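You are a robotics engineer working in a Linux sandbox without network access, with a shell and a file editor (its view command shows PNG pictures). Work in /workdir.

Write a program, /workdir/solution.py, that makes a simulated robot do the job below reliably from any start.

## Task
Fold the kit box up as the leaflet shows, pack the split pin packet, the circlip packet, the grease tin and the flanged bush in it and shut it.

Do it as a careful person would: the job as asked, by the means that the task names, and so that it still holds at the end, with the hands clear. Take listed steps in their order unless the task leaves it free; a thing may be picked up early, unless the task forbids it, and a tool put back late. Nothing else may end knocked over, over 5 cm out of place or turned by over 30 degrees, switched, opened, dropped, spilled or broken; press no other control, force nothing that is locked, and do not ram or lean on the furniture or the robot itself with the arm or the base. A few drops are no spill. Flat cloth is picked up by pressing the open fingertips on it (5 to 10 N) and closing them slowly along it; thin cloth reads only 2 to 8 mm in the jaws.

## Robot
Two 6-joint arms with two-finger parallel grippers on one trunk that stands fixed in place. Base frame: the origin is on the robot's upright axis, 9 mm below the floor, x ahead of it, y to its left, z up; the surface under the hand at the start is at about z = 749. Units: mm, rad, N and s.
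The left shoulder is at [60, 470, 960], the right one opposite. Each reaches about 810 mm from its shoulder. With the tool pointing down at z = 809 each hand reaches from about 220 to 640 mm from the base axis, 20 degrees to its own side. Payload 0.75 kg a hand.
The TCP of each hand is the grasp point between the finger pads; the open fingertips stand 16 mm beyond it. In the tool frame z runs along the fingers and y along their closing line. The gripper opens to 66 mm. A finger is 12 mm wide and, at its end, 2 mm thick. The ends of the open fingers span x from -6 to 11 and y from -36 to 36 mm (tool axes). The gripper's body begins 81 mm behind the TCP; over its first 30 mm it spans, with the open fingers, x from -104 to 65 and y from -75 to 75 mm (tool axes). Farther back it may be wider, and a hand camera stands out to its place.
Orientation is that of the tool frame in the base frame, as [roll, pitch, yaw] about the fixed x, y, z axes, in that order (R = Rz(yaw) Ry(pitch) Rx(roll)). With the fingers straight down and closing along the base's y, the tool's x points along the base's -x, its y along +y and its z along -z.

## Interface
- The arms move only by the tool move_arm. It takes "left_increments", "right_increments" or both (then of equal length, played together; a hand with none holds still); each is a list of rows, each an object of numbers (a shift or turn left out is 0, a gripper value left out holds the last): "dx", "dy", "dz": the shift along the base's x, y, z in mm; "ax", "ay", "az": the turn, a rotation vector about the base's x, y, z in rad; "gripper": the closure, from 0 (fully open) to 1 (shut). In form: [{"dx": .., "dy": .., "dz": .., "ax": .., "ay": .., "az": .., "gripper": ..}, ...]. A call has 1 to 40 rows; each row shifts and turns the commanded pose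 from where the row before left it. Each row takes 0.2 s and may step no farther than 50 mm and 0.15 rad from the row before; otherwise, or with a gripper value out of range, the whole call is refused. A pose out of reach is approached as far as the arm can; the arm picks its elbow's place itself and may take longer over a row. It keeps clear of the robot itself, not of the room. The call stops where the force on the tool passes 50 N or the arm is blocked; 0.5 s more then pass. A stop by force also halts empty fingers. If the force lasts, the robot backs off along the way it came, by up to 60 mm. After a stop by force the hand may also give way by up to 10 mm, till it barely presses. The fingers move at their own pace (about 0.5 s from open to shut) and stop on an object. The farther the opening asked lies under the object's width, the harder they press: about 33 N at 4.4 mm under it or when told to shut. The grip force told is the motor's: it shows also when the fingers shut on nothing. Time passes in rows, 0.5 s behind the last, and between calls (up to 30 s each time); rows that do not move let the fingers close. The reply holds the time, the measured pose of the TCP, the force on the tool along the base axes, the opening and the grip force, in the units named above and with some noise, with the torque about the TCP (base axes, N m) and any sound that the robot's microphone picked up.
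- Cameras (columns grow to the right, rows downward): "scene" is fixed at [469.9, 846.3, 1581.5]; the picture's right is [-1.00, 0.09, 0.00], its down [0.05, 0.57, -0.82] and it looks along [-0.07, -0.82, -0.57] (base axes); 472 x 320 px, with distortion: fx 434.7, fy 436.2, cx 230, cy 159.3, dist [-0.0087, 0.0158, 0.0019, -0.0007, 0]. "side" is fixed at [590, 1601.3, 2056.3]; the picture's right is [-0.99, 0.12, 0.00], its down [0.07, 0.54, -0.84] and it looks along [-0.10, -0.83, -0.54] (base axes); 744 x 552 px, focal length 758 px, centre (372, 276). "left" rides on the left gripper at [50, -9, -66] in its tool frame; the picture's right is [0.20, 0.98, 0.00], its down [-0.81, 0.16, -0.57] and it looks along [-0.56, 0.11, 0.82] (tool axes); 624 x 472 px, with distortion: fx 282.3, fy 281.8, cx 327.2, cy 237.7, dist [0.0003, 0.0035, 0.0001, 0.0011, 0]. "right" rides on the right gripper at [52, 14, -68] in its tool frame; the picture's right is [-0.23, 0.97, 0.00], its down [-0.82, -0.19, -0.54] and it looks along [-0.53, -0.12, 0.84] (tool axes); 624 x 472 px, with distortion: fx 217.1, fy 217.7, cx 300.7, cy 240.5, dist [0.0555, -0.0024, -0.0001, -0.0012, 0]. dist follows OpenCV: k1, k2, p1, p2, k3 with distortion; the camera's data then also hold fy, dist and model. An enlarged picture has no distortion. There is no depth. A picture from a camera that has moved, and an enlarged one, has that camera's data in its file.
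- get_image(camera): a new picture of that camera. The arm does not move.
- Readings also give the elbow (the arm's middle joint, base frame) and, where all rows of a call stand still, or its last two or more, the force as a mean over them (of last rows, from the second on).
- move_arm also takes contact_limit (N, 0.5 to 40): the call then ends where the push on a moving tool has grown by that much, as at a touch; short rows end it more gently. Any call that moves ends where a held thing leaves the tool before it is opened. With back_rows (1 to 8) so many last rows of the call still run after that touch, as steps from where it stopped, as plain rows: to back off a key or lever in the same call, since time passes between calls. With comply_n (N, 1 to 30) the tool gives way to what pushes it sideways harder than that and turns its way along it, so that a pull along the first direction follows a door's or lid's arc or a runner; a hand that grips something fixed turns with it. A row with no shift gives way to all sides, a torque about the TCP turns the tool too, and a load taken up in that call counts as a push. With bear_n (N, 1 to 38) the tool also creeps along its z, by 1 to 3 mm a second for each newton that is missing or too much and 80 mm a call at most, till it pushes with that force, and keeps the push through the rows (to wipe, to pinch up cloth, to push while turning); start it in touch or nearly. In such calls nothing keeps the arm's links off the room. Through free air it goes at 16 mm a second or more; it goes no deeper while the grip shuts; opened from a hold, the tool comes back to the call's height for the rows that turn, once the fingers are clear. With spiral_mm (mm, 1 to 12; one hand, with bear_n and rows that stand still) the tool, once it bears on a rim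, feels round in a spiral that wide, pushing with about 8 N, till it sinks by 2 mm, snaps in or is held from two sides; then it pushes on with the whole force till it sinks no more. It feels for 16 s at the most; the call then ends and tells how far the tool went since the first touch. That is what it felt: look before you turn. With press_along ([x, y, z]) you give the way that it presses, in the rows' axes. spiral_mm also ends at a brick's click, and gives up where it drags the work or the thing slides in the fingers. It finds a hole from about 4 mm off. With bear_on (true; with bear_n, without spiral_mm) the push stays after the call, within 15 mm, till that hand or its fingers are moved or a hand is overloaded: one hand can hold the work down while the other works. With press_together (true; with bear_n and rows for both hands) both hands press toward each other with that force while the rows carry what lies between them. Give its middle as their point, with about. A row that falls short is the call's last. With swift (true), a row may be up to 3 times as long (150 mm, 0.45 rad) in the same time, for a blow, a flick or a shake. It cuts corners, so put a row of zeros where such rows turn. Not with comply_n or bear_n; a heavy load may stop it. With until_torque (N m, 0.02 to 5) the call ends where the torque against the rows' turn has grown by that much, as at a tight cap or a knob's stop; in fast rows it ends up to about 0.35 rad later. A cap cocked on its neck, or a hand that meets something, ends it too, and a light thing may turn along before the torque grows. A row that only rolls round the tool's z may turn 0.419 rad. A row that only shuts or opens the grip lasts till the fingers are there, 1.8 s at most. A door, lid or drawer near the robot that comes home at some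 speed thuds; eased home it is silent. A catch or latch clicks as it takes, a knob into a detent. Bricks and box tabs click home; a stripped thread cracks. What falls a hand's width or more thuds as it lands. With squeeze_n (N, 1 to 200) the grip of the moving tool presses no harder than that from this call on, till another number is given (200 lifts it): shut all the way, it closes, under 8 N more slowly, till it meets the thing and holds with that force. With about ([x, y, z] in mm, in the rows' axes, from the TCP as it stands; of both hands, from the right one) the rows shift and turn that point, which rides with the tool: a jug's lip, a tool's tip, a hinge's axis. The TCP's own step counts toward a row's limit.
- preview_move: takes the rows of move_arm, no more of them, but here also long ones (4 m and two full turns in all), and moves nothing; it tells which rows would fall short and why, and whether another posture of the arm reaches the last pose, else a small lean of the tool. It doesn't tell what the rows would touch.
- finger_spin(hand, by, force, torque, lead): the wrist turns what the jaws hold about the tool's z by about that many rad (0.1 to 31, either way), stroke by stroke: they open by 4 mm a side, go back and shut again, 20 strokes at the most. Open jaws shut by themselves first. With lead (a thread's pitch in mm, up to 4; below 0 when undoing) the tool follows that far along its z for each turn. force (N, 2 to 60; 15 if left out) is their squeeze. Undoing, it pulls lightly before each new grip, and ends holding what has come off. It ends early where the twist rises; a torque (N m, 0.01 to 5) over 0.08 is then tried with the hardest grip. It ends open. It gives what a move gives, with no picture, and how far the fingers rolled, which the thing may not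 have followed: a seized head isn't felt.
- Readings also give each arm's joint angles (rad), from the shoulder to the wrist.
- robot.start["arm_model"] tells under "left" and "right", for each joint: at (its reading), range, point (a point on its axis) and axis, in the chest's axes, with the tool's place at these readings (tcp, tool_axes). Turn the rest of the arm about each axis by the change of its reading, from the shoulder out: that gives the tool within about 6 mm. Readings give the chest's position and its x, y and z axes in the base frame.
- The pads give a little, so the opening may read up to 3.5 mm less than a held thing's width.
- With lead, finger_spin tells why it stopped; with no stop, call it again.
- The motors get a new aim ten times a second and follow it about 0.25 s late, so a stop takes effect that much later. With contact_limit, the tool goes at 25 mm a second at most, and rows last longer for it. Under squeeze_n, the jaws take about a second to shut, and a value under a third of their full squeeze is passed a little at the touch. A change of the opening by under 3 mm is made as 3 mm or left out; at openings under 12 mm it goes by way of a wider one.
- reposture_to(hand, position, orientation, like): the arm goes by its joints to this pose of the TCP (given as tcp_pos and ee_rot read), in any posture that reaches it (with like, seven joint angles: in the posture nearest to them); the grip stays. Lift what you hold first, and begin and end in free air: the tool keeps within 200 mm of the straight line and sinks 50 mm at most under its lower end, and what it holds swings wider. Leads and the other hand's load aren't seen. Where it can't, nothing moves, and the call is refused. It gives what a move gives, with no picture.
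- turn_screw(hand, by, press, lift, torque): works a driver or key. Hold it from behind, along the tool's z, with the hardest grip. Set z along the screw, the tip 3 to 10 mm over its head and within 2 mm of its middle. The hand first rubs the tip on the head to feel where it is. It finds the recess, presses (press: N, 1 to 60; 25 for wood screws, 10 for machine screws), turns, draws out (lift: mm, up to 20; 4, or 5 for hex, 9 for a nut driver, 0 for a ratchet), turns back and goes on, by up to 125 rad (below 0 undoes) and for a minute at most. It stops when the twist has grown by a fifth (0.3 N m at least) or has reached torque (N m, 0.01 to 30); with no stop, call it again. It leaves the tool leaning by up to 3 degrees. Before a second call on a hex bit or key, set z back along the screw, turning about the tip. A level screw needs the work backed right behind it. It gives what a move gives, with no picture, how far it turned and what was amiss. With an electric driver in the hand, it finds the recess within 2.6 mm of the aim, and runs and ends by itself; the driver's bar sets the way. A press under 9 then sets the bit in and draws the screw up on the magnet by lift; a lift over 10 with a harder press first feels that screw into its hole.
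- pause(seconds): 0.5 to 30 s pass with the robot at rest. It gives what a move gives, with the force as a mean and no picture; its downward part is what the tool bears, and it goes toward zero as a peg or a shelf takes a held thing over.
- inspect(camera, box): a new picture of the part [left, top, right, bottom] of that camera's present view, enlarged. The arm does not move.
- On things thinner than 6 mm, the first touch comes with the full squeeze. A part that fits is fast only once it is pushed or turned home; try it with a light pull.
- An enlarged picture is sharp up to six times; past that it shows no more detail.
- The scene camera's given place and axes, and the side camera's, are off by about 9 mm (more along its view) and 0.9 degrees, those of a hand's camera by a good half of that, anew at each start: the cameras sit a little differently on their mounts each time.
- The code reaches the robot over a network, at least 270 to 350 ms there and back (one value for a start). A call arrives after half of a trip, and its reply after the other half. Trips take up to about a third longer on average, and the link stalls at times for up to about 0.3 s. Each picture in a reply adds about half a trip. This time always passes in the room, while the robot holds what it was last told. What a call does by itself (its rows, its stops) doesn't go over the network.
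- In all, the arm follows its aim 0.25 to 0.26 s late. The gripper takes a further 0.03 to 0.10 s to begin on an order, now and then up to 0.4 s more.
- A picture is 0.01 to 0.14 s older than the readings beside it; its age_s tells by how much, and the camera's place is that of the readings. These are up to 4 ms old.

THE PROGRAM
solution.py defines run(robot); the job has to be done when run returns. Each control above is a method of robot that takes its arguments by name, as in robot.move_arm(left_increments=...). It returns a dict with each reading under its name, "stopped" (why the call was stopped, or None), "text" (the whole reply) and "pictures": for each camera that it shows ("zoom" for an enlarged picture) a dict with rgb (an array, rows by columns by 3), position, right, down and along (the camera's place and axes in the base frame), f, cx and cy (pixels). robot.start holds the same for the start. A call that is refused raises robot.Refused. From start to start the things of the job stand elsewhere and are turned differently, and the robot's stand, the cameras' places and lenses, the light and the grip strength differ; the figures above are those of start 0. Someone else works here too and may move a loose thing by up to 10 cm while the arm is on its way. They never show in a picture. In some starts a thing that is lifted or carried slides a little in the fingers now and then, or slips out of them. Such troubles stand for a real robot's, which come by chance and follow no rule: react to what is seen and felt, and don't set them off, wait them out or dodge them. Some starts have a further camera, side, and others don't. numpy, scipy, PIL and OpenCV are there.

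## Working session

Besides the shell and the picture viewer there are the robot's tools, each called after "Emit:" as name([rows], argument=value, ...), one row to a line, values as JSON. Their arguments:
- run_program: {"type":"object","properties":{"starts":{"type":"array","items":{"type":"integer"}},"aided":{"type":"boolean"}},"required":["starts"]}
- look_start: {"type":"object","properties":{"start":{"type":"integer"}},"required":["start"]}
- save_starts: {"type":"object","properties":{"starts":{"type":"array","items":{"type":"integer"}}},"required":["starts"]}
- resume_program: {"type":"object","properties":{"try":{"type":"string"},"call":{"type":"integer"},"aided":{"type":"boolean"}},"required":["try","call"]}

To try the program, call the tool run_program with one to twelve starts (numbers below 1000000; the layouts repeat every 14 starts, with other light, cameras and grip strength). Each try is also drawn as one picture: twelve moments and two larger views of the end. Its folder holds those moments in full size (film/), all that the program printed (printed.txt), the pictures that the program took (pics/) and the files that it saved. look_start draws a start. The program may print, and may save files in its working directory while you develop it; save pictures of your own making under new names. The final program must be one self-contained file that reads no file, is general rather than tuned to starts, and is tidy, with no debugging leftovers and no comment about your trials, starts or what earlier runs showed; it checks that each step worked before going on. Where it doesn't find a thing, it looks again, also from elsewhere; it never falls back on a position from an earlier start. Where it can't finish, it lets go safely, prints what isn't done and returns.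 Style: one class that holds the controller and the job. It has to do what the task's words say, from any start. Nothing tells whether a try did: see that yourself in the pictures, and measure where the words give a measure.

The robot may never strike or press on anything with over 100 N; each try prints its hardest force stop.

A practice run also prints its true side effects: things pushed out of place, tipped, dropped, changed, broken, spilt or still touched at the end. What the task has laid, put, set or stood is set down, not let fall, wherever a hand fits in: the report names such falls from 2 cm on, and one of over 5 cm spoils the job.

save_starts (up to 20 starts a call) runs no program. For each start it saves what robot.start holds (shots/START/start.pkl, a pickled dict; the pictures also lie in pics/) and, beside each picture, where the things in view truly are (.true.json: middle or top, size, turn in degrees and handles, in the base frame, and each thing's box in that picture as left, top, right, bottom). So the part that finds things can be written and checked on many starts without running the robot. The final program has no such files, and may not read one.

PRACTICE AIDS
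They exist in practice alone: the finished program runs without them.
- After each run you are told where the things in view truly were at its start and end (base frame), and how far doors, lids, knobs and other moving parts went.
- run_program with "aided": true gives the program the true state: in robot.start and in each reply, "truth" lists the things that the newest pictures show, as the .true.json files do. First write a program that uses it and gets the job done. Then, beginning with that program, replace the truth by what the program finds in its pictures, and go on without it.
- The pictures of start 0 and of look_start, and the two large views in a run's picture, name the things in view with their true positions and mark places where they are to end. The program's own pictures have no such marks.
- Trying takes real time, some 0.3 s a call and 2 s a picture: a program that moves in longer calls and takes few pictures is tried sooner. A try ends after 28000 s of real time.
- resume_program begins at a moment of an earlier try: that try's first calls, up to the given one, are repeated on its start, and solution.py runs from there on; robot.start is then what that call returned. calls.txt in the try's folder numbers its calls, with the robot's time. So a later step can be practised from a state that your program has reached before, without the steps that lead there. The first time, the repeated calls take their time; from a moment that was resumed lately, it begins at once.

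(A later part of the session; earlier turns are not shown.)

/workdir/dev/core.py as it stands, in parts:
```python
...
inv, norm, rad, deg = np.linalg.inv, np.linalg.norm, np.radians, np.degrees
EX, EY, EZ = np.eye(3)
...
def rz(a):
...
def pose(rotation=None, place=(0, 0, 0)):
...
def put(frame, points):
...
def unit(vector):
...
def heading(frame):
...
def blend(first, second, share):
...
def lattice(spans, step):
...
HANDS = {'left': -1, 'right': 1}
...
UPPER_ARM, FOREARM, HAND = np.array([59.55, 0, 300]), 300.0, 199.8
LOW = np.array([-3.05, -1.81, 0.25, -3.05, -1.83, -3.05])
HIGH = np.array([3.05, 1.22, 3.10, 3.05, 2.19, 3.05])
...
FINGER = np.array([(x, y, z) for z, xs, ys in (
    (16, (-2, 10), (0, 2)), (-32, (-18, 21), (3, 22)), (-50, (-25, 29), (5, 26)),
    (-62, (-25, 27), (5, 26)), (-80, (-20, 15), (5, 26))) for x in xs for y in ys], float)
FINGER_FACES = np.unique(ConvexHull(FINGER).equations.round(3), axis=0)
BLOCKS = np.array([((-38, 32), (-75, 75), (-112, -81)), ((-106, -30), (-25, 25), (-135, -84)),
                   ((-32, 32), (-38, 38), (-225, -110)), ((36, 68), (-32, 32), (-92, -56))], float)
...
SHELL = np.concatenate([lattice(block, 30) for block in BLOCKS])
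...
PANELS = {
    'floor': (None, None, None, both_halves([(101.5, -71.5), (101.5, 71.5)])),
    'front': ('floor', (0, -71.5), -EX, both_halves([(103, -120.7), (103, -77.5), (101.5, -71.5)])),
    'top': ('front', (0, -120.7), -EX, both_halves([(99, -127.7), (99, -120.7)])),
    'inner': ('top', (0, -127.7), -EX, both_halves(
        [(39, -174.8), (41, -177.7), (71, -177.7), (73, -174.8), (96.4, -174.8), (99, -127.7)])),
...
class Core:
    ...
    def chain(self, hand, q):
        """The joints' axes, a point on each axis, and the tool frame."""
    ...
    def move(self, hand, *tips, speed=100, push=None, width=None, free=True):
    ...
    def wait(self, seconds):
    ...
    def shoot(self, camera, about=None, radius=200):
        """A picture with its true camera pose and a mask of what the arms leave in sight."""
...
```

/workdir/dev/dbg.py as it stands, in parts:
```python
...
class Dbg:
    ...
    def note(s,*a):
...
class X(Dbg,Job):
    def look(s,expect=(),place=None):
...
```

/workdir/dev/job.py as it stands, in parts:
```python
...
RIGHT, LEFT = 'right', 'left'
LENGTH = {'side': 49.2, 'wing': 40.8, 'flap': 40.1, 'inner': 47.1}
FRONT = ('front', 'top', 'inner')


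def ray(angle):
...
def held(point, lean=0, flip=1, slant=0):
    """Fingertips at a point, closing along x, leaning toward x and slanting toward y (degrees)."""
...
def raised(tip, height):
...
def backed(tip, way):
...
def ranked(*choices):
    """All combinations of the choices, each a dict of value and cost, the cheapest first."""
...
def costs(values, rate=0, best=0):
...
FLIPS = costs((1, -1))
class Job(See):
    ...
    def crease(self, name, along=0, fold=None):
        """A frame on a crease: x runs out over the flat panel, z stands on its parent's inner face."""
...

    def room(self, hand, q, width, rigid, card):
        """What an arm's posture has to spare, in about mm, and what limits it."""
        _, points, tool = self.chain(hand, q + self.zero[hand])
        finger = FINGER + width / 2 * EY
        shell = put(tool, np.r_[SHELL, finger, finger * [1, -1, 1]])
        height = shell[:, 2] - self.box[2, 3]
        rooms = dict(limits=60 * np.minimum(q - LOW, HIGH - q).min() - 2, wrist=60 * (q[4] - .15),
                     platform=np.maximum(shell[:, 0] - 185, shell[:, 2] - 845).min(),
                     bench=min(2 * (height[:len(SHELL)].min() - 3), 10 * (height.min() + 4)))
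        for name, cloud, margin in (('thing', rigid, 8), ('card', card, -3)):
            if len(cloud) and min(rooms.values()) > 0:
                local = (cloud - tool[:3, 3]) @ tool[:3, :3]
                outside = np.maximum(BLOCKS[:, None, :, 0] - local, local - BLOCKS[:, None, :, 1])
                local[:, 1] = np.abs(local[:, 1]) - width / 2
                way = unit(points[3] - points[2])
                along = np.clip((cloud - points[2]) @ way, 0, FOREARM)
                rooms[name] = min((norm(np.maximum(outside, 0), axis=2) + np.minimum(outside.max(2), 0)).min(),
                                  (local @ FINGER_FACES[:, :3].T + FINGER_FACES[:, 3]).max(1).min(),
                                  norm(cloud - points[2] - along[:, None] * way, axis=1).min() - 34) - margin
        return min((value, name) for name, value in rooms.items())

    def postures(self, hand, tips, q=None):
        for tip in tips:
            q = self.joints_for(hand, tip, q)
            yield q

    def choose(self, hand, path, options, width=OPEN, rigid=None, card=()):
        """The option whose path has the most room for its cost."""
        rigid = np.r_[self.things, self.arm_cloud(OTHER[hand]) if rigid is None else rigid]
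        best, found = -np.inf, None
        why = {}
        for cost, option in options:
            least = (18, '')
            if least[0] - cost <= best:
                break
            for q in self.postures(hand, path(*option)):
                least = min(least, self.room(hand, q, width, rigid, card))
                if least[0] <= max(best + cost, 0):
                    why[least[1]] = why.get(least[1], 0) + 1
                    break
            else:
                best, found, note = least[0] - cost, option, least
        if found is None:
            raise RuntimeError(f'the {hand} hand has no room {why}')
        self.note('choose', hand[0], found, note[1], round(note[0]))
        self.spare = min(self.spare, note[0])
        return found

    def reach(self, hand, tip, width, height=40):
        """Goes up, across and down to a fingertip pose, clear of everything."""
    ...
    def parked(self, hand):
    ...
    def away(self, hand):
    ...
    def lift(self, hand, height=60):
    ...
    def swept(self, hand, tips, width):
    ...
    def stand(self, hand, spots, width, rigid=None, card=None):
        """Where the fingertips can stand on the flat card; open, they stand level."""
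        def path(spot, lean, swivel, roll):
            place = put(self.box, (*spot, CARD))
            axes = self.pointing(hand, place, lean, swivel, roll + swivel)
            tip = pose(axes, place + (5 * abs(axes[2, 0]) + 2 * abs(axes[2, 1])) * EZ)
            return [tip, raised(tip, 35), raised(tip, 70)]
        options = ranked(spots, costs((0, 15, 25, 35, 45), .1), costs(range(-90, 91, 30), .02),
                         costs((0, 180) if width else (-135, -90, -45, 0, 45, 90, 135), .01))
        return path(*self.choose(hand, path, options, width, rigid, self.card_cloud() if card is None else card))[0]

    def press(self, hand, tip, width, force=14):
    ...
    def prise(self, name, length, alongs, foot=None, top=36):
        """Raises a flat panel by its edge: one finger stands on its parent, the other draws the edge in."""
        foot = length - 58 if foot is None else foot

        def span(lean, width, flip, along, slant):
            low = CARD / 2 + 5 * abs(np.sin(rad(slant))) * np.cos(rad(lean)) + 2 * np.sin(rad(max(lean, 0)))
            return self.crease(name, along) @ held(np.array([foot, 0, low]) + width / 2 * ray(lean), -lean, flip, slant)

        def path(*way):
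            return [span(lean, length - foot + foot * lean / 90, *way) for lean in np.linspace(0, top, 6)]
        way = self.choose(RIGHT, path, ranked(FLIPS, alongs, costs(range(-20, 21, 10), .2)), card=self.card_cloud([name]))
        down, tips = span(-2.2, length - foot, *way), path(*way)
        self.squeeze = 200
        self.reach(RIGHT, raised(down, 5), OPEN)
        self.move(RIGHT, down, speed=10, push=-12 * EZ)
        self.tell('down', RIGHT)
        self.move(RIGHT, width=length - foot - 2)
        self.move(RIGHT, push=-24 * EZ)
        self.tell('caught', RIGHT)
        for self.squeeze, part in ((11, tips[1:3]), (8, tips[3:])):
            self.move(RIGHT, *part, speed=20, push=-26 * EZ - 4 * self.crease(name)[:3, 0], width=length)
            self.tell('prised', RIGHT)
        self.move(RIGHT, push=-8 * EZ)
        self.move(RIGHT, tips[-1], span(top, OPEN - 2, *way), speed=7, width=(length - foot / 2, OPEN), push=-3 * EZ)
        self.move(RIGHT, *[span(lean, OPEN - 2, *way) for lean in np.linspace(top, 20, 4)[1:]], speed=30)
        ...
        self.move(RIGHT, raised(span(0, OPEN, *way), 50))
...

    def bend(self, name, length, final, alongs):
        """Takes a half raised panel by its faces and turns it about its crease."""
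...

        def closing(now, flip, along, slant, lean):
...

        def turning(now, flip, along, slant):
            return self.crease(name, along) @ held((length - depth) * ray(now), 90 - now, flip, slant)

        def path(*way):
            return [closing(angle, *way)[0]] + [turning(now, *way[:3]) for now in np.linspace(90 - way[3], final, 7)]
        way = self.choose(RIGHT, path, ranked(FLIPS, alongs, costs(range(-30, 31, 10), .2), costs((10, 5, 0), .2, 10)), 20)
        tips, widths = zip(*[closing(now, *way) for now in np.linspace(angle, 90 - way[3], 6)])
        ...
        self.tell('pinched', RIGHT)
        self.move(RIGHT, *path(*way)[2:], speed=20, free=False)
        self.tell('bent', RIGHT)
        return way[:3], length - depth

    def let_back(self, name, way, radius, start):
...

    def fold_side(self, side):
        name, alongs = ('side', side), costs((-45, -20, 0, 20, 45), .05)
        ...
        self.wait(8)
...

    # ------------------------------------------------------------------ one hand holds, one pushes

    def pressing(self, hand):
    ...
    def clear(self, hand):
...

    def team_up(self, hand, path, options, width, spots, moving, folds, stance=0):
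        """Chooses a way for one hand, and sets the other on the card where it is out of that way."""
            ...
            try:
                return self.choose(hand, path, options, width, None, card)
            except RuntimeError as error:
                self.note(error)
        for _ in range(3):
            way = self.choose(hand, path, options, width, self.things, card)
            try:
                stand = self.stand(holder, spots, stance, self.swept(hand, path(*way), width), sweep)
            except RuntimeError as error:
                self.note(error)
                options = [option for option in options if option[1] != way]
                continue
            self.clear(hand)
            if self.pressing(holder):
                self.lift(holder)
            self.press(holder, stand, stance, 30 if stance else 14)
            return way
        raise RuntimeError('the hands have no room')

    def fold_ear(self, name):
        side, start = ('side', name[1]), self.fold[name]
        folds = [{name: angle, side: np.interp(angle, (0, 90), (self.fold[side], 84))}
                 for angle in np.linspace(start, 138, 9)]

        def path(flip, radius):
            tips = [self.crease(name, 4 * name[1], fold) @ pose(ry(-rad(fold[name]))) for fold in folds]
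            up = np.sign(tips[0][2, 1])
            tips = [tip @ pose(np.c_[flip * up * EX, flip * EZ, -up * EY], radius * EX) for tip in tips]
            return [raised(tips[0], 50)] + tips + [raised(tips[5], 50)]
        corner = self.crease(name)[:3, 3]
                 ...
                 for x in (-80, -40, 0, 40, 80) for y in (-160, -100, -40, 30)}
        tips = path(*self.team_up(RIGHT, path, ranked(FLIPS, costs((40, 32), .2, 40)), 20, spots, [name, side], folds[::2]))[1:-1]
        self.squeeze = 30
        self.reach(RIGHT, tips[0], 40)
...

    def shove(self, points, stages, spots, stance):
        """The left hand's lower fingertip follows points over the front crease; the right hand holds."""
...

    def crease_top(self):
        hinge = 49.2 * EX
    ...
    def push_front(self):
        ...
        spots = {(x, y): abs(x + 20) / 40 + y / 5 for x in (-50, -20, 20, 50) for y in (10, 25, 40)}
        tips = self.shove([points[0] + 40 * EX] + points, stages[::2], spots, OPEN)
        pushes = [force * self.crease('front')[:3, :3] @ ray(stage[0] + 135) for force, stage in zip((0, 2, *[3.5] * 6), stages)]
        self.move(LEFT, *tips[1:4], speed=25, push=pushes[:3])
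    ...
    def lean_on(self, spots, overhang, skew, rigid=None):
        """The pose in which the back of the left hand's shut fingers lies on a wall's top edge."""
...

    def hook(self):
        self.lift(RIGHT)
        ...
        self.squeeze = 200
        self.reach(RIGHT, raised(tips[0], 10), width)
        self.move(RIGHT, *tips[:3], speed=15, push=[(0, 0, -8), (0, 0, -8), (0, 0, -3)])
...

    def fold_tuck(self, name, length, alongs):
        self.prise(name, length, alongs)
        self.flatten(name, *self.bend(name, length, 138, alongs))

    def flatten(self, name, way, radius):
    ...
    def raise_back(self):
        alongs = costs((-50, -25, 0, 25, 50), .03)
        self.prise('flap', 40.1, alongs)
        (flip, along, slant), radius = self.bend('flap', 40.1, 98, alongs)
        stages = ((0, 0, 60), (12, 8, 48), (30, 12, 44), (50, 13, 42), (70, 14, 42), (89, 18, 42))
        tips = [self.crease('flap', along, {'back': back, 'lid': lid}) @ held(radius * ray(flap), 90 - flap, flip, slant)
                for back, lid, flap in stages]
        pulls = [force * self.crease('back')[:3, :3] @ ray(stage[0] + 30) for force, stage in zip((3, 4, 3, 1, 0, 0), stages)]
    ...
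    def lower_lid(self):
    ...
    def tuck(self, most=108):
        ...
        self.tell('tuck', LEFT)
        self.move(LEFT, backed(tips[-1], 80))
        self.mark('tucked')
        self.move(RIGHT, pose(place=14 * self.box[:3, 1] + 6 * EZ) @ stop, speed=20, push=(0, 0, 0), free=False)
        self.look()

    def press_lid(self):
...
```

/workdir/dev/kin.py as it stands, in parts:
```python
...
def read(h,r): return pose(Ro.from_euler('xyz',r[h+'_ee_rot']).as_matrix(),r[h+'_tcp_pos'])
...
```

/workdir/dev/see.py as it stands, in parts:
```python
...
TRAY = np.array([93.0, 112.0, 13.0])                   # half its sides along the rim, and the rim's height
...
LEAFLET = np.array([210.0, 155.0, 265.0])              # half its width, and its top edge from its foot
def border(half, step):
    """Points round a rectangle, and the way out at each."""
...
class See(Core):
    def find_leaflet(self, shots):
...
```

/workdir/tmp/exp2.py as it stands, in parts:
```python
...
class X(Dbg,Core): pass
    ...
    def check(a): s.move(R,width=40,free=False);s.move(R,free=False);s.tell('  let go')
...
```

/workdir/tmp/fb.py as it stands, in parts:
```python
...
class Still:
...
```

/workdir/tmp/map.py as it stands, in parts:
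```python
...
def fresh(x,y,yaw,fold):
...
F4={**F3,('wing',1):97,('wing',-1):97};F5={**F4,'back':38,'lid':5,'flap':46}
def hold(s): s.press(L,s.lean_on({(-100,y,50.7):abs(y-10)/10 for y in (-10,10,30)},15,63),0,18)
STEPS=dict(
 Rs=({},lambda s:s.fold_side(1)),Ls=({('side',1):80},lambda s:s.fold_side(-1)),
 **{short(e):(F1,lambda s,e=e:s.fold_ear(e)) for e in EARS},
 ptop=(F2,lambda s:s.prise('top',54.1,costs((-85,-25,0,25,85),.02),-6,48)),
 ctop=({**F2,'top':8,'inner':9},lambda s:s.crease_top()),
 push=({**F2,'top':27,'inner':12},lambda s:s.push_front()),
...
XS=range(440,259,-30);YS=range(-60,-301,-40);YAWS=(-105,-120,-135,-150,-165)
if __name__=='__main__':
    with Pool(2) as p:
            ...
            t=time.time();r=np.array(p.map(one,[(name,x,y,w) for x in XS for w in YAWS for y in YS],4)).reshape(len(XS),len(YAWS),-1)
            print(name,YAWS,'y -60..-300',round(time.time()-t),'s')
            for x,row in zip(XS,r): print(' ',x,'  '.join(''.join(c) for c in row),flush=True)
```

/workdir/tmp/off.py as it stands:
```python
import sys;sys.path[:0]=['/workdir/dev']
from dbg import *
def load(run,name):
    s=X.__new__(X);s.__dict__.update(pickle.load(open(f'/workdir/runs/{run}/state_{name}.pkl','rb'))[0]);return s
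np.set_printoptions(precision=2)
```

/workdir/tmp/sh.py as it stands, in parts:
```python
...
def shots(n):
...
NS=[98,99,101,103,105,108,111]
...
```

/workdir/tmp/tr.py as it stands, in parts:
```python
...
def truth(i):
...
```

```bash
cd /workdir && cat > tmp/why.py <<'EOF'
from map import *
a=sys.argv[1:]
for k in range(0,len(a),4):
    s=fresh(*map(float,a[k+1:k+4]),STEPS[a[k]][0]);s.loud=True;print(*a[k:k+4])
    try: STEPS[a[k]][1](s)
    except RuntimeError as e:
        import traceback;print('   ',e,[(x.name,x.lineno) for x in traceback.extract_tb(e.__traceback__)][2:])
EOF
python3 tmp/why.py Lfe 400 -220 -120 Lfe 350 -220 -135 Lbe 290 -220 -105 Rfe 380 -220 -135 hook 350 -140 -135 hook 380 -140 -135 hook 350 -140 -150 tuck 380 -100 -120 tuck 350 -300 -135
```

```text
Lfe 400 -220 -120
   choose r (-1, 40)  18
   the left hand has no room {'limits': 3560, 'platform': 959, 'thing': 366, 'wrist': 15}
   choose r (-1, 32)  18
   the left hand has no room {'limits': 3560, 'platform': 959, 'thing': 366, 'wrist': 15}
    the right hand has no room {'limits': 2} [('fold_ear', 302), ('team_up', 275), ('choose', 112)]
Lfe 350 -220 -135
   choose r (-1, 40)  18
   the left hand has no room {'limits': 2669, 'platform': 1707, 'thing': 506, 'wrist': 18}
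   choose r (-1, 32)  18
   the left hand has no room {'limits': 2669, 'platform': 1707, 'thing': 506, 'wrist': 18}
    the right hand has no room {'limits': 2} [('fold_ear', 302), ('team_up', 275), ('choose', 112)]
Lbe 290 -220 -105
   choose r (1, 40)  18
   the left hand has no room {'platform': 3381, 'limits': 1418, 'card': 1, 'thing': 99, 'wrist': 1}
   choose r (1, 32)  18
   the left hand has no room {'platform': 3381, 'limits': 1418, 'thing': 100, 'wrist': 1}
    the right hand has no room {'limits': 2} [('fold_ear', 302), ('team_up', 275), ('choose', 112)]
Rfe 380 -220 -135
    the right hand has no room {'platform': 4} [('fold_ear', 302), ('team_up', 275), ('choose', 112)]
hook 350 -140 -135
   choose l (1, -80, 30, -30) card 10
   choose r ((20, 10), 15, 90, 180) thing 13
   choose r (1, 60, 0, 0) thing 3
   choose l ((-70, -63.5, 54), 55, -20, 90) thing 1
hook 380 -140 -135
   choose l (1, -80, 30, 10) card 10
   choose r ((20, 10), 35, 60, 180) card 9
    the right hand has no room {'thing': 41, 'limits': 18, 'platform': 1} [('hook', 379), ('choose', 112)]
hook 350 -140 -150
   choose l (1, -80, 35, -20) card 12
   choose r ((20, 10), 25, 60, 180)  18
   choose r (-1, 60, -10, -8) limits 8
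   choose l ((-70, -63.5, 54), 45, -40, 90)  18
tuck 380 -100 -120
   choose l ((-55, -63, 53), 45, 30, -90)  18
   choose r (75, 30, 10, 90)  18
   choose l (-60, 60, 0) thing 15
   choose r (-1, 0) limits 6
   choose r (0, -90)  18
    the right hand has no free way [('press_lid', 532), ('reach', 134)]
tuck 350 -300 -135
   choose l ((-65, -63, 53), 55, 0, -90) limits 3
   choose r (75, 30, 10, 0)  18
   choose l (-60, 60, 10) wrist 5
   choose r (1, 0)  18
    the left hand cannot reach [('tuck', 520), ('move', 324), ('track', 309)]
```

```bash
cd /workdir && python3 - <<'EOF'
s=open('dev/job.py').read()
def rep(a,b):
    global s
    assert s.count(a)==1,(s.count(a),a);s=s.replace(a,b)
rep('''                     bench=min(2 * (height[:len(SHELL)].min() - 3), 10 * (height.min() + 4)))
''','''                     bench=min(2 * (height[:len(SHELL)].min() - 3), 10 * (height.min() + 4)))
        rooms = {name: min(value, 4 * value) for name, value in rooms.items()}
''')
rep("if len(cloud) and min(rooms.values()) > 0:","if len(cloud) and min(rooms.values()) > -5:")
rep("if least[0] <= max(best + cost, 0):","if least[0] <= max(best + cost, -4):")
rep("costs((0, 15, 25, 35, 45), .1), costs(range(-90, 91, 30), .02),","costs((0, 15, 25, 35, 45, 55), .1), costs(range(-90, 91, 30), .02),")
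rep('''        def path(flip, radius):
''','''        def path(flip, radius, slant):
''')
rep('''            tips = [tip @ pose(np.c_[flip * up * EX, flip * EZ, -up * EY], radius * EX) for tip in tips]
''','''            grip = pose(rz(up * rad(slant)) @ np.c_[flip * up * EX, flip * EZ, -up * EY], radius * EX)
            tips = [tip @ grip for tip in tips]
''')
rep('''        tips = path(*self.team_up(RIGHT, path, ranked(FLIPS, costs((40, 32), .2, 40)), 20, spots, [name, side], folds[::2]))[1:-1]
''','''        options = ranked(FLIPS, costs((40, 32), .3, 40), costs((0, 10, 20, 30), .12))
        tips = path(*self.team_up(RIGHT, path, options, 20, spots, [name, side], folds[::2]))[1:-1]
''')
rep('''        for _ in range(3):
            way = self.choose(hand, path, options, width, self.things, card)
            try:
                stand = self.stand(holder, spots, stance, self.swept(hand, path(*way), width), sweep)
            except RuntimeError as error:
                self.note(error)
                options = [option for option in options if option[1] != way]
                continue
            self.clear(hand)
            if self.pressing(holder):
                self.lift(holder)
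            self.press(holder, stand, stance, 30 if stance else 14)
            return way
        raise RuntimeError('the hands have no room')
''','''        spare, plans = self.spare, []
        while len(plans) < 4 and all(plan[0] < 8 for plan in plans):
            self.spare, way = 18, None
            try:
                way = self.choose(hand, path, options, width, later, card)
                stand = self.stand(holder, spots, stance, self.swept(hand, path(*way), width), sweep)
                plans.append((self.spare, way, stand))
            except RuntimeError:
                plans.append((-np.inf, None, None))
            options = [option for option in options if option[1] != way]
        least, way, stand = max(plans, key=lambda plan: plan[0])
        self.spare = min(spare, least)
        if way is None:
            raise RuntimeError('the hands have no room')
        self.clear(hand)
        if self.pressing(holder):
            self.lift(holder)
        self.press(holder, stand, stance, 30 if stance else 14)
        return way
''')
rep("def team_up(self, hand, path, options, width, spots, moving, folds, stance=0):","def team_up(self, hand, path, options, width, spots, moving, folds, stance=0, later=NOTHING):")
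rep('''            try:
                return self.choose(hand, path, options, width, None, card)
''','''            try:
                return self.choose(hand, path, options, width, None, card, 5)
''')
rep("def choose(self, hand, path, options, width=OPEN, rigid=None, card=()):","def choose(self, hand, path, options, width=OPEN, rigid=None, card=(), need=-4):")
rep("max(best + cost, -4)","max(best + cost, need)")
rep("FRONT = ('front', 'top', 'inner')\n","FRONT = ('front', 'top', 'inner')\nNOTHING = np.zeros((0, 3))\n")
a=s.index("    def shove(");b=s.index("    def crease_top")
s=s[:a]+'''    def shove(self, points, stages, spots, stance, later=NOTHING):
        """The left hand's lower fingertip follows points over the front crease; the right hand holds."""
        def path(along, first, more, slant):
            leans = np.interp([point[0] for point in points], (points[-1][0], points[1][0]), (first + more, first))
            tips = [self.crease('front', along) @ held(point - OPEN / 2 * ray(-lean), lean, 1, slant)
                    for point, lean in zip(points, leans)]
            return [raised(tips[0], 50), *tips]
        options = ranked(costs((-80, -60), .1, -80), costs(range(30, 56, 5), .2, 40), costs((0, 10, 20), .1), costs(range(-40, 41, 10), .1))
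        options = [option for option in options if sum(option[1][1:3]) <= 60]
        folds = [dict(zip(FRONT, stage)) for stage in stages]
        tips = path(*self.team_up(LEFT, path, options, OPEN, spots, FRONT, folds, stance, later))[1:]
        self.reach(LEFT, tips[0], OPEN)
        return tips

'''+s[b:]
rep('''        tips = self.shove([points[0] + 40 * EX] + points, stages[::2], spots, OPEN)
''','''        tips = self.shove([points[0] + 40 * EX] + points, stages[::2], spots, OPEN, self.swept(RIGHT, self.hooking(88, NOTHING), HOOK))
''')
a=s.index("    def hook(");b=s.index("        self.squeeze = 200\n        self.reach(RIGHT, raised(tips[0], 10), width)")
s=s[:a]+'''    def hooking(self, front, rigid=None):
        """The right hand's way down over the front wall, which takes the inner wall along."""
        outside = (49.2 * ray(front))[0] + 7 - HOOK / 2

        def path(flip, along, slant, twist):
            return [self.crease('front', along) @ pose(rz(rad(twist))) @ held((x, 0, z), lean, flip, slant) for x, z, lean in (
                (outside, 62, -11), (outside, 40, -11), (3 - HOOK / 2, 13, -11), (-5, 11, -11), (-7, 11, -1))]
        options = ranked(FLIPS, costs((40, 60), .1, 60), costs((-20, -10, 0, 10, 20), .2, 10), costs((0, 8, -8), .3))
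        return path(*self.choose(RIGHT, path, options, HOOK, rigid))

    def hook(self):
        self.lift(RIGHT)
        self.look({'front': 88, 'top': 70, 'inner': 22})
        tips = self.hooking(self.fold['front'])
'''+s[b:].replace("raised(tips[0], 10), width)","raised(tips[0], 10), HOOK)")
rep("NOTHING = np.zeros((0, 3))\n","NOTHING = np.zeros((0, 3))\nHOOK = 36\n")
rep("def bend(self, name, length, final, alongs):","def bend(self, name, length, final, alongs, then=()):")
rep('''        def turning(now, flip, along, slant):
            return self.crease(name, along) @ held((length - depth) * ray(now), 90 - now, flip, slant)

        def path(*way):
            return [closing(angle, *way)[0]] + [turning(now, *way[:3]) for now in np.linspace(90 - way[3], final, 7)]
''','''        def turning(fold, flip, along, slant):
            return self.crease(name, along, fold) @ held((length - depth) * ray(fold[name]), 90 - fold[name], flip, slant)

        def path(*way):
            folds = [{name: now} for now in np.linspace(90 - way[3], final, 7)] + list(then)
            return [closing(angle, *way)[0]] + [turning(fold, *way[:3]) for fold in folds]
''')
rep('''        self.move(RIGHT, *path(*way)[2:], speed=20, free=False)
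''','''        self.move(RIGHT, *path(*way)[2:8], speed=20, free=False)
''')
rep('''        (flip, along, slant), radius = self.bend('flap', 40.1, 98, alongs)
        stages = ((0, 0, 60), (12, 8, 48), (30, 12, 44), (50, 13, 42), (70, 14, 42), (89, 18, 42))
''','''        stages = ((0, 0, 60), (12, 8, 48), (30, 12, 44), (50, 13, 42), (70, 14, 42), (89, 18, 42))
        (flip, along, slant), radius = self.bend('flap', 40.1, 98, alongs, [dict(zip(('back', 'lid', 'flap'), stage)) for stage in stages])
''')
rep('''        self.move(LEFT, backed(tips[-1], 80))
''','''        self.move(LEFT, backed(tips[-1], 80))
        self.fold.update(lid=79, flap=97)
        self.away(LEFT)
''')
rep('''        self.prise('flap', 40.1, alongs)
''','''        self.prise('flap', 40.1, alongs)
''')
open('dev/job.py','w').write(s)
EOF
sed -i 's/for y in (-10,10,30)},15,63)/for y in (-25,-10,10,30)},15,68)/; s/^XS=.*/XS=range(440,259,-30);YS=range(-100,-301,-40);YAWS=(-105,-120,-135,-150)/; s/y -60..-300/y -100..-300/' tmp/map.py
timeout 575 python3 tmp/map.py Rfe Lbe Lfe back hook
```

```text
Rfe (-105, -120, -135, -150) y -100..-300 73 s
  440 888762  887653  986763  887652
  410 877662  855432  555332  333332
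  380 554322  333322  000000  000000
  350 22120T  TTTTTT  TTTTTT  TTTTTT
  320 TTTTTT  TTTTTT  TTTTTT  TTTTTT
  290 TTTTTT  TTTTTT  TTTTTT  TTTTTT
  260 TTTTTT  TTTTTT  TTTTTT  TTTTTT
Lbe (-105, -120, -135, -150) y -100..-300 165 s
  440 TTTT32  TTTT23  TTTT23  TTT033
  410 TTT362  TTT265  TTT365  TT1463
  380 TT3222  TT2685  TT3786  T26865
  350 T1210T  T15545  T37996  369886
  320 T00TTT  T3333-1  269896  699996
  290 TTTTTT  0000-1T  567652  999897
  260 TTTTTT  TTTTTT  222112  999973
```

```bash
cd /workdir
python3 - <<'EOF'
s=open('dev/job.py').read()
def rep(a,b):
    global s
    assert s.count(a)==1,(s.count(a),a);s=s.replace(a,b)
a=s.index("    def room(");b=s.index("    def postures")
s=s[:a]+'''    def room(self, hand, q, width, rigid, card):
        """What an arm's posture has to spare, in about mm, and what limits it."""
        rooms = dict(limits=60 * min(*(q - LOW), *(HIGH - q)) - 2, wrist=60 * (q[4] - .15))
        if min(rooms.values()) > -1:
            _, points, tool = self.chain(hand, q + self.zero[hand])
            finger = FINGER + width / 2 * EY
            shell = put(tool, np.concatenate([SHELL, finger, finger * [1, -1, 1]]))
            height = shell[:, 2] - self.box[2, 3]
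            rooms.update(platform=np.maximum(shell[:, 0] - 185, shell[:, 2] - 845).min(),
                         bench=min(2 * (height[:len(SHELL)].min() - 3), 10 * (height.min() + 4)))
        rooms = {name: min(value, 4 * value) for name, value in rooms.items()}
        for name, cloud, margin in (('thing', rigid, 8), ('card', card, -3)):
            if len(cloud) and min(rooms.values()) > -4:
                way = unit(points[3] - points[2])
                along = np.clip((cloud - points[2]) @ way, 0, FOREARM)
                gap = norm(cloud - points[2] - along[:, None] * way, axis=1).min() - 34
                local = (cloud - tool[:3, 3]) @ tool[:3, :3]
                local = local[(np.abs(local - (-19, 0, -105)) < (115, 105, 150)).all(1)]
                if len(local):
                    outside = np.maximum(BLOCKS[:, None, :, 0] - local, local - BLOCKS[:, None, :, 1])
                    local[:, 1] = np.abs(local[:, 1]) - width / 2
                    gap = min(gap, (norm(np.maximum(outside, 0), axis=2) + np.minimum(outside.max(2), 0)).min(),
                              (local @ FINGER_FACES[:, :3].T + FINGER_FACES[:, 3]).max(1).min())
                rooms[name] = gap - margin
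        return min((value, name) for name, value in rooms.items())

'''+s[b:]
rep('''            except RuntimeError:
                plans.append((-np.inf, None, None))
''','''            except RuntimeError:
                plans += [(-np.inf, None, None)] * 2
''')
rep("side: np.interp(angle, (0, 90), (self.fold[side], 84))}","side: np.interp(angle, (0, 90), (min(self.fold[side] + 6, 87), 84))}")
a=s.index("    def fold_side");b=s.index("    # ------------------------------------------------------------------ one hand holds")
s=s[:a]+'''    def fold_side(self, name):
        alongs = costs((-45, -20, 0, 20, 45), .05)
        if self.fold[name] < 15:
            self.prise(name, 49.2, alongs)
        if self.fold[name] >= 15:
            way, radius = self.bend(name, 49.2, 138, alongs)
            self.wait(8)
            self.let_back(name, way, radius, 138)

'''+s[b:]
rep('''    def fold_tuck(self, name, length, alongs):
        self.prise(name, length, alongs)
        self.flatten(name, *self.bend(name, length, 138, alongs))
''','''    def hold_wall(self):
        if not self.pressing(LEFT):
            self.clear(RIGHT)
            self.press(LEFT, self.lean_on({(-100, y, 50.7): abs(y - 20) / 8 for y in (-20, 0, 20)}, 15, 68), 0, 20)

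    def fold_wing(self, name):
        alongs = costs((0, 14, 28), .1, 14)
        if self.fold[name] < 17:
            self.prise(name, 40.8, alongs)
        if self.fold[name] >= 17:
            self.flatten(name, *self.bend(name, 40.8, 138, alongs))
''')
rep('''        self.prise('flap', 40.1, alongs)
''','''        self.hold_wall()
        if self.fold['flap'] < 17:
            self.prise('flap', 40.1, alongs)
        if self.fold['flap'] < 17:
            return
''')
s+='''
    def start_front(self):
        if 54 * self.fold['top'] + 47 * self.fold['inner'] < 520:
            self.clear(LEFT)
            self.prise('top', 54.1, costs((-85, -25, 0, 25, 85), .02), -6, 48)
        if 54 * self.fold['top'] + 47 * self.fold['inner'] >= 520:
            self.crease_top()

    def fold_front(self):
        self.push_front()
        self.hook()

    def shut(self):
        self.lower_lid()
        self.tuck()
        self.press_lid()

    # ------------------------------------------------------------------ where the box is to lie

    def rehearse(self, action, box):
        """The least room that the hands would have in an action with the box at this place."""
        double = copy.copy(self)
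        double.dry, double.spare, double.box, double.fold = True, 18, box, dict(self.fold)
        double.goal, double.width = {hand: self.parked(hand) for hand in HANDS}, dict(self.width)
        double.push = dict.fromkeys(HANDS, np.zeros(3))
        try:
            action(double)
        except RuntimeError as error:
            self.why = str(error)
            return -np.inf
        return double.spare

    def margins(self, boxes, points):
        """For points of the box at several places: their distances from all that bounds the work."""
        spots = np.einsum('nij,kj->nki', boxes[:, :3, :3], points) + boxes[:, None, :3, 3]
        margins = {hand: -norm((spots - self.shoulder[hand])[..., :2], axis=2) for hand in HANDS}
        for name, frame, half in (('tray', self.tray, TRAY[:2] + 4), ('leaflet', self.leaflet @ pose(place=150 * EY), (210, 150))):
            outside = np.abs(put(inv(frame), spots)[..., :2]) - half
            margins[name] = norm(np.maximum(outside, 0), axis=2) + np.minimum(outside.max(2), 0)
        return dict(margins, platform=spots[..., 0], edge=put(inv(self.edge), spots)[..., 1])

    def shortfall(self, boxes, wishes):
        return sum(np.maximum(limit - self.margins(boxes, np.array([(x, y, 0)]))[kind][:, 0], 0) ** 2
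                   for kind, x, y, limit in wishes) ** .5

    def crowding(self, boxes, gap):
        frames = self.frames(self.fold)
        points = np.concatenate([put(frames[name], np.linspace((*a, 0), (*b, 0), int(norm(np.subtract(a, b)) / 40) + 1, False))
                                 for name, (*_, ring) in PANELS.items() for a, b in zip(ring, ring[1:] + ring[:1])])
        margins = self.margins(boxes, points)
        worst = np.max([gap - margins['tray'], gap - margins['leaflet'], -40 - margins['edge'],
                        (170 - margins['platform']) * (points[:, 2] > 15)], axis=(0, 2))
        return np.maximum(worst, 0)

    def best_place(self, steps):
        """Where the box should lie for the first of these steps, and if it can be, for the next ones too."""
        action, wishes = steps[0][1:3]
        best = self.rehearse(action, self.box) + 2 - self.shortfall(self.box[None], wishes)[0] / 8, self.box
        self.tried = [round(max(best[0], -99))]
        if best[0] > 6:
            return self.box
        boxes = np.array([pose(rz(rad(yaw)), (x, y, self.box[2, 3])) for x in range(230, 460, 12)
                          for y in range(-380, 0, 12) for yaw in range(-170, -84, 5)])
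        cost = self.shortfall(boxes, wishes) + self.apart(boxes, self.box) / 25
        cost += sum(.25 * .75 ** k * np.minimum(self.shortfall(boxes, step[2]), 40) for k, step in enumerate(steps[1:5]))
        boxes, cost = boxes[cost < cost.min() + 90], cost[cost < cost.min() + 90]
        cost += 2 * self.crowding(boxes, 15)
        boxes, cost = boxes[cost.argsort()[:400]], np.sort(cost)[:400]
        cost += np.max([self.crowding(np.array([blend(self.box, box, share) for box in boxes]), 0) for share in (.3, .6)], 0)
        least = cost.min()
        for _ in range(6):
            box, loss = boxes[cost.argmin()], (cost.min() - least) / 5
            if best[0] > 6 - loss:
                break
            room = self.rehearse(action, box)
            self.tried.append((round(cost.min()), round(max(room, -99))))
            best = max(best, (min(room, 8) - loss, box), key=lambda entry: entry[0])
            cost[self.apart(boxes, box) < 26] = np.inf
        return best[1]

    @staticmethod
    def apart(boxes, box):
        return norm((boxes - box)[..., :2, 3], axis=-1) + 150 * norm((boxes - box)[..., :2, 0], axis=-1)

    def relocate(self, target):
        for _ in range(4):
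            if self.apart(self.box, target) < 12:
                return
            self.clear(LEFT)
            (self.carry if max(self.fold['side', side] for side in (1, -1)) > 60 else self.shift)(target)

    def map_things(self):
        rim = border(TRAY, 10)[0] + TRAY[2] * EZ
        board = np.array([LEAFLET * [x, share, share] for x in np.linspace(-1, 1, 19) for share in np.linspace(0, 1, 14)])
        self.things = np.r_[put(self.tray, np.r_[rim, lattice([(-84, 84), (-102, 102), (22, 22)], 21)]), put(self.leaflet, board)]

    def steps(self):
        """The job: for each step its name, its action, where it wants the box, and its check."""
        def panel(name, action, angle, *wishes):
            return (f"fold the {'right' if name[1] > 0 else 'left'} {name[0]}", lambda job: action(job, name), wishes,
                    lambda: self.fold[name] > angle)
        kind = type(self)
        return [
            panel(('side', 1), kind.fold_side, 68, ('platform', 150, 10, 225), (RIGHT, 0, 0, -460)),
            panel(('side', -1), kind.fold_side, 68, (RIGHT, -150, 0, -565), ('tray', -150, 0, 40), ('platform', 0, 0, 280)),
            panel(('back ear', 1), kind.fold_ear, 62, ('platform', 110, 68, 280), ('platform', -80, -100, 280), (LEFT, -80, -100, -650)),
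            panel(('back ear', -1), kind.fold_ear, 62, (RIGHT, -110, 68, -530), ('platform', -80, -100, 290), (LEFT, -80, -100, -650)),
            panel(('front ear', 1), kind.fold_ear, 62, ('platform', 110, -68, 272), (LEFT, -80, -100, -670)),
            panel(('front ear', -1), kind.fold_ear, 62, (RIGHT, -110, -68, -530), ('platform', -40, -160, 280), (LEFT, -80, -160, -650)),
            ('crease the front wall', kind.start_front,
             [('platform', -25, -175, 270), (RIGHT, 0, -175, -565), ('edge', 0, -175, 0), (LEFT, -80, -120, -700), ('platform', -80, -200, 260)],
             lambda: self.fold['top'] > 18),
            ('lock the front wall', kind.fold_front,
             [('platform', 60, -70, 290), (LEFT, -80, -40, -715), ('platform', -80, -200, 260), (RIGHT, 40, -70, -540)],
             lambda: self.fold['front'] > 80 and self.fold['top'] + self.fold['inner'] > 168),
            panel(('wing', 1), kind.fold_wing, 90, ('platform', 138, 200, 260), (RIGHT, 0, 200, -440), ('leaflet', 138, 200, 70)),
            panel(('wing', -1), kind.fold_wing, 90, (RIGHT, -138, 200, -560), ('tray', -138, 200, 40), ('leaflet', -138, 200, 70)),
            ('raise the back wall', kind.raise_back,
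             [(RIGHT, 0, 294, -560), ('leaflet', 0, 294, 70), (LEFT, -100, 0, -690), (LEFT, -400, 0, -740)],
             lambda: self.fold['back'] + self.fold['lid'] > 33),
            ('shut the lid', kind.shut, [(LEFT, -55, -63, -680), ('platform', -55, -180, 230), (RIGHT, 0, 200, -520)],
             lambda: self.fold['back'] + self.fold['lid'] > 174)]
'''
open('dev/job.py','w').write(s)
EOF
cat > tmp/lay.py <<'EOF'
import sys;sys.path[:0]=['tmp']
from sh import *
from fb import Still
from tr import truth
out=[]
for i in range(14):
    T={};Ls=[];Ts=[]
    for n in (i,i+14):
        T.update(truth(n));s=See(Still(n));b=T['kit box'];s.box=pose(rz(rad(b['yaw'])),np.array(b['centre'])-[0,0,1.5])
        S=[s.shoot(c) for c in ('right','scene','side')]
        Ls+=[s.find_leaflet([x]) for x in S]
    Ls=np.median([(*x[:2,3],deg(heading(x))) for x in Ls if x is not None],0)
    if 98+i in NS: s2,S,T2=shots(98+i);x=s2.find_leaflet([x for x in S if x['name'] in HANDS]);Ls=np.array((*x[:2,3],deg(heading(x))))
    t=T.get('service kit tray',dict(centre=(393,4,0),yaw=-103))
    parts=[(T[k]['centre'],T[k]['yaw'],T[k]['size']) for k in('split pin packet','circlip packet','grease tin','flanged bush')]
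    z=s.box[2,3];Lf=pose(rz(rad(Ls[2])),(*Ls[:2],z));Tr=pose(rz(rad(t['yaw'])),(*t['centre'][:2],z))
    out.append(dict(box=s.box,tray=Tr,leaflet=Lf,parts=parts))
    f=lambda P:(*P[:2,3].round().astype(int).tolist(),round(deg(heading(P))))
    print(i,f(s.box),f(Tr),f(Lf),'rel',f(inv(s.box)@Tr),f(inv(s.box)@Lf))
pickle.dump(out,open('tmp/layouts.pkl','wb'))
EOF
python3 tmp/lay.py
cat > tmp/dry.py <<'EOF'
from map import *
LAY=pickle.load(open('/workdir/tmp/layouts.pkl','rb'))
f=lambda P:'(%d,%d,%d)'%(*P[:2,3],round(deg(heading(P))))
def setup(i):
    l=LAY[i];s=fresh(0,0,0,{});s.box,s.tray,s.leaflet=l['box'],l['tray'],l['leaflet']
    yaw=np.angle(sum(np.exp(1j*heading(x)) for x in(s.box,s.tray,s.leaflet)))
    s.edge=pose(rz(yaw),put(s.box,(0,-178,0)));s.map_things();return s
def job(i):
    s=setup(i);t=time.time();o=f'{i} {f(s.box)}:';steps=s.steps()
    for k,st in enumerate(steps):
        target=s.best_place(steps[k:]);tag=''.join(w[0] for w in st[0].replace('fold the ','').replace(' the','').split())
        try:
            if s.apart(target,s.box)>=12:
                o+=' ->%s%s'%(f(target),str(s.tried[1:]).replace(' ',''))+('!%d'%c if (c:=max(s.crowding(np.array([blend(s.box,target,a) for a in(.25,.5,.75,1)]),0)))>0 else '');s.relocate(target)
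            s.spare=18;st[1](s);o+=' %s%d'%(tag,s.spare)
        except RuntimeError as e: o+=f' {tag} FAIL {e}';break
    return o+' %ds'%(time.time()-t)
if __name__=='__main__':
    with Pool(2) as p:
        for o in p.imap(job,[int(a) for a in sys.argv[1:]] or range(14)): print(o,flush=True)
EOF
timeout 500 python3 tmp/dry.py
```

```text
0 (269, -138, -136) (506, 17, -134) (160, 240, -88) rel (-278, 53, 2) (-184, -348, 49)
1 (300, -205, -140) (453, 21, -146) (320, -600, -158) rel (-262, -75, -6) (239, 315, -18)
2 (290, -85, -145) (470, 144, -133) (510, -185, -109) rel (-279, -84, 12) (-123, 208, 36)
3 (308, -150, -95) (354, 123, -80) (680, -400, -105) rel (-276, 22, 15) (217, 392, -10)
4 (301, -158, -121) (481, 81, -135) (515, -505, -128) rel (-298, 31, -14) (187, 362, -6)
5 (402, -77, -121) (492, 156, -121) (600, -440, -125) rel (-246, -43, 0) (209, 357, -4)
6 (302, -199, -142) (469, 11, -135) (535, -225, -86) rel (-261, -63, 7) (-168, 164, 56)
7 (355, -266, -106) (393, 4, -103) (620, -520, -105) rel (-270, -38, 3) (171, 325, 1)
8 (341, -181, -128) (479, 78, -125) (680, -405, -110) rel (-289, -51, 3) (-32, 405, 18)
9 (357, -153, -129) (531, 73, -140) (455, -500, -145) rel (-285, -7, -11) (208, 295, -16)
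10 (372, -288, -97) (373, 54, -100) (660, -560, -110) rel (-340, -41, -3) (235, 319, -13)
11 (343, -208, -101) (333, 54, -103) (680, -195, -76) rel (-255, -60, -2) (-77, 328, 25)
12 (314, -124, -106) (431, 165, -92) (910, 25, -142) rel (-310, 33, 14) (-308, 532, -36)
13 (362, -285, -101) (405, -4, -95) (680, -410, -108) rel (-284, -11, 6) (62, 336, -6)
0 (269,-138,-136): ->(326,-212,-135)[(8,18)]!3 rs18 ls18 rbe10 lbe9 ->(398,-212,-125)[(7,-99),(8,6)] rfe6 ->(374,-212,-150)[(4,7)] lfe6 ->(362,-248,-150)[(5,-99),(8,-2),(9,-99),(10,-99),(12,1),(12,-99)] cfw1 lfw FAIL the hands have no room 46s
1 (300,-205,-140): ->(314,-260,-130)[(10,17)] rs17 ls18 rbe9 lbe18 ->(398,-248,-120)[(14,18)]!3 rfe17 ->(338,-236,-150)[(8,0),(11,-2),(13,10)] lfe9 cfw11 ->(362,-236,-140)[(29,3),(31,3),(34,3),(35,-99),(41,-2),(42,0)] lfw2 rw16 lw13 ->(314,-200,-140)[(3,15)] rbw14 sl18 50s
2 (290,-85,-145): ->(230,-104,-95)[(140,16)]!48 rs16 ls14 ->(302,-20,-155)[(217,-99),(220,0),(220,5)]!80 rbe4 lbe10 rfe FAIL the hands have no room 8s
3 (308,-150,-95): rs18 ls11 rbe12 ->(386,-224,-135)[(11,17)] lbe17 rfe5 ->(374,-212,-150)[(3,9)] lfe8 ->(374,-224,-145)[(5,-1),(6,-99),(7,-4),(7,-99),(7,11)] cfw11 lfw1 rw14 lw9 ->(338,-176,-145)[(2,13)] rbw13 sl18 52s
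4 (301,-158,-121): rs18 ls16 rbe9 ->(362,-200,-160)[(37,18)]!22 lbe18 ->(386,-152,-120)[(22,16)] rfe15 ->(350,-200,-165)[(10,16)] lfe16 cfw7 ->(374,-164,-145)[(11,-3),(12,-99),(23,3),(24,0),(26,-99),(27,-99)] lfw2 rw11 ->(338,-152,-145)[(2,14)] lw14 rbw16 sl18 47s
5 (402,-77,-121): ->(374,-212,-120)[(7,18)] rs18 ls17 rbe18 lbe15 rfe7 ->(374,-212,-150)[(4,9)] lfe9 cfw12 ->(374,-164,-155)[(7,-99),(8,-99),(8,2),(9,-99),(9,-99),(9,2)] lfw1 rw17 lw11 ->(350,-164,-145)[(2,15)] rbw15 sl18 36s
6 (302,-199,-142): ->(350,-380,-150)[(43,0),(44,0),(44,2),(45,18)]!22 rs17 ls18 ->(326,-236,-160)[(58,16)] rbe15 lbe18 rfe FAIL the hands have no room 8s
7 (355,-266,-106): rs18 ls8 ->(374,-236,-105)[(11,7)] rbe7 lbe2 rfe10 ->(350,-296,-145)[(14,11)] lfe10 cfw5 lfw FAIL the hands have no room 37s
8 (341,-181,-128): rs18 ls16 rbe16 lbe18 ->(398,-212,-130)[(7,18)] rfe18 ->(374,-212,-150)[(4,10)] lfe9 cfw12 ->(386,-188,-145)[(7,-99),(9,-99),(12,-99),(12,-99),(14,2),(17,6)] lfw5 rw12 ->(338,-176,-145)[(2,17)] lw16 rbw15 sl18 42s
9 (357,-153,-129): rs14 ls10 rbe18 lbe12 ->(422,-176,-110)[(12,17)] rfe16 ->(326,-176,-155)[(13,-99),(16,-99),(18,-99),(18,2),(19,-99),(19,2)]!3 lfe2 cfw FAIL the left hand has no free way 26s
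10 (372,-288,-97): rs18 ls18 ->(386,-236,-120)[(9,16)] rbe16 lbe16 rfe9 ->(374,-260,-145)[(7,0),(9,7)] lfe6 cfw7 ->(434,-224,-120)[(26,-99),(26,-4),(29,-2),(29,3),(32,-1),(33,4)] lfw4 ->(326,-200,-135)[(6,16)] rw15 lw11 rbw13 sl16 50s
11 (343,-208,-101): rs18 ->(362,-248,-105)[(9,16)] ls16 ->(386,-236,-120)[(7,16)] rbe15 lbe16 rfe7 ->(374,-272,-145)[(8,-99),(11,-3),(11,4),(12,1),(13,2),(13,-3)] lfe4 cfw8 ->(398,-248,-120)[(28,-1),(29,-2),(32,3),(35,-99),(38,3),(41,-3)] lfw2 ->(326,-200,-135)[(5,15)] rw15 lw10 rbw13 sl16 52s
12 (314,-124,-106): rs14 ls13 rbe13 ->(386,-224,-135)[(11,17)] lbe16 rfe7 ->(374,-212,-150)[(3,10)] lfe10 cfw12 lfw-1 rw14 lw13 ->(338,-176,-145)[(3,13)] rbw12 sl18 39s
13 (362,-285,-101): rs17 ls17 ->(374,-236,-100)[(14,5)] rbe5 ->(398,-248,-105)[(19,0),(26,0),(28,0),(34,9)] lbe8 rfe12 ->(362,-308,-140)[(20,1),(22,8)] lfe8 cfw6 ->(398,-260,-115)[(50,-1),(51,0),(56,0),(57,-2),(59,-99),(68,-99)] lfw0 ->(290,-248,-115)[(10,16)] rw16 lw18 rbw10 ->(314,-236,-140)[(4,14)] sl14 56s
```

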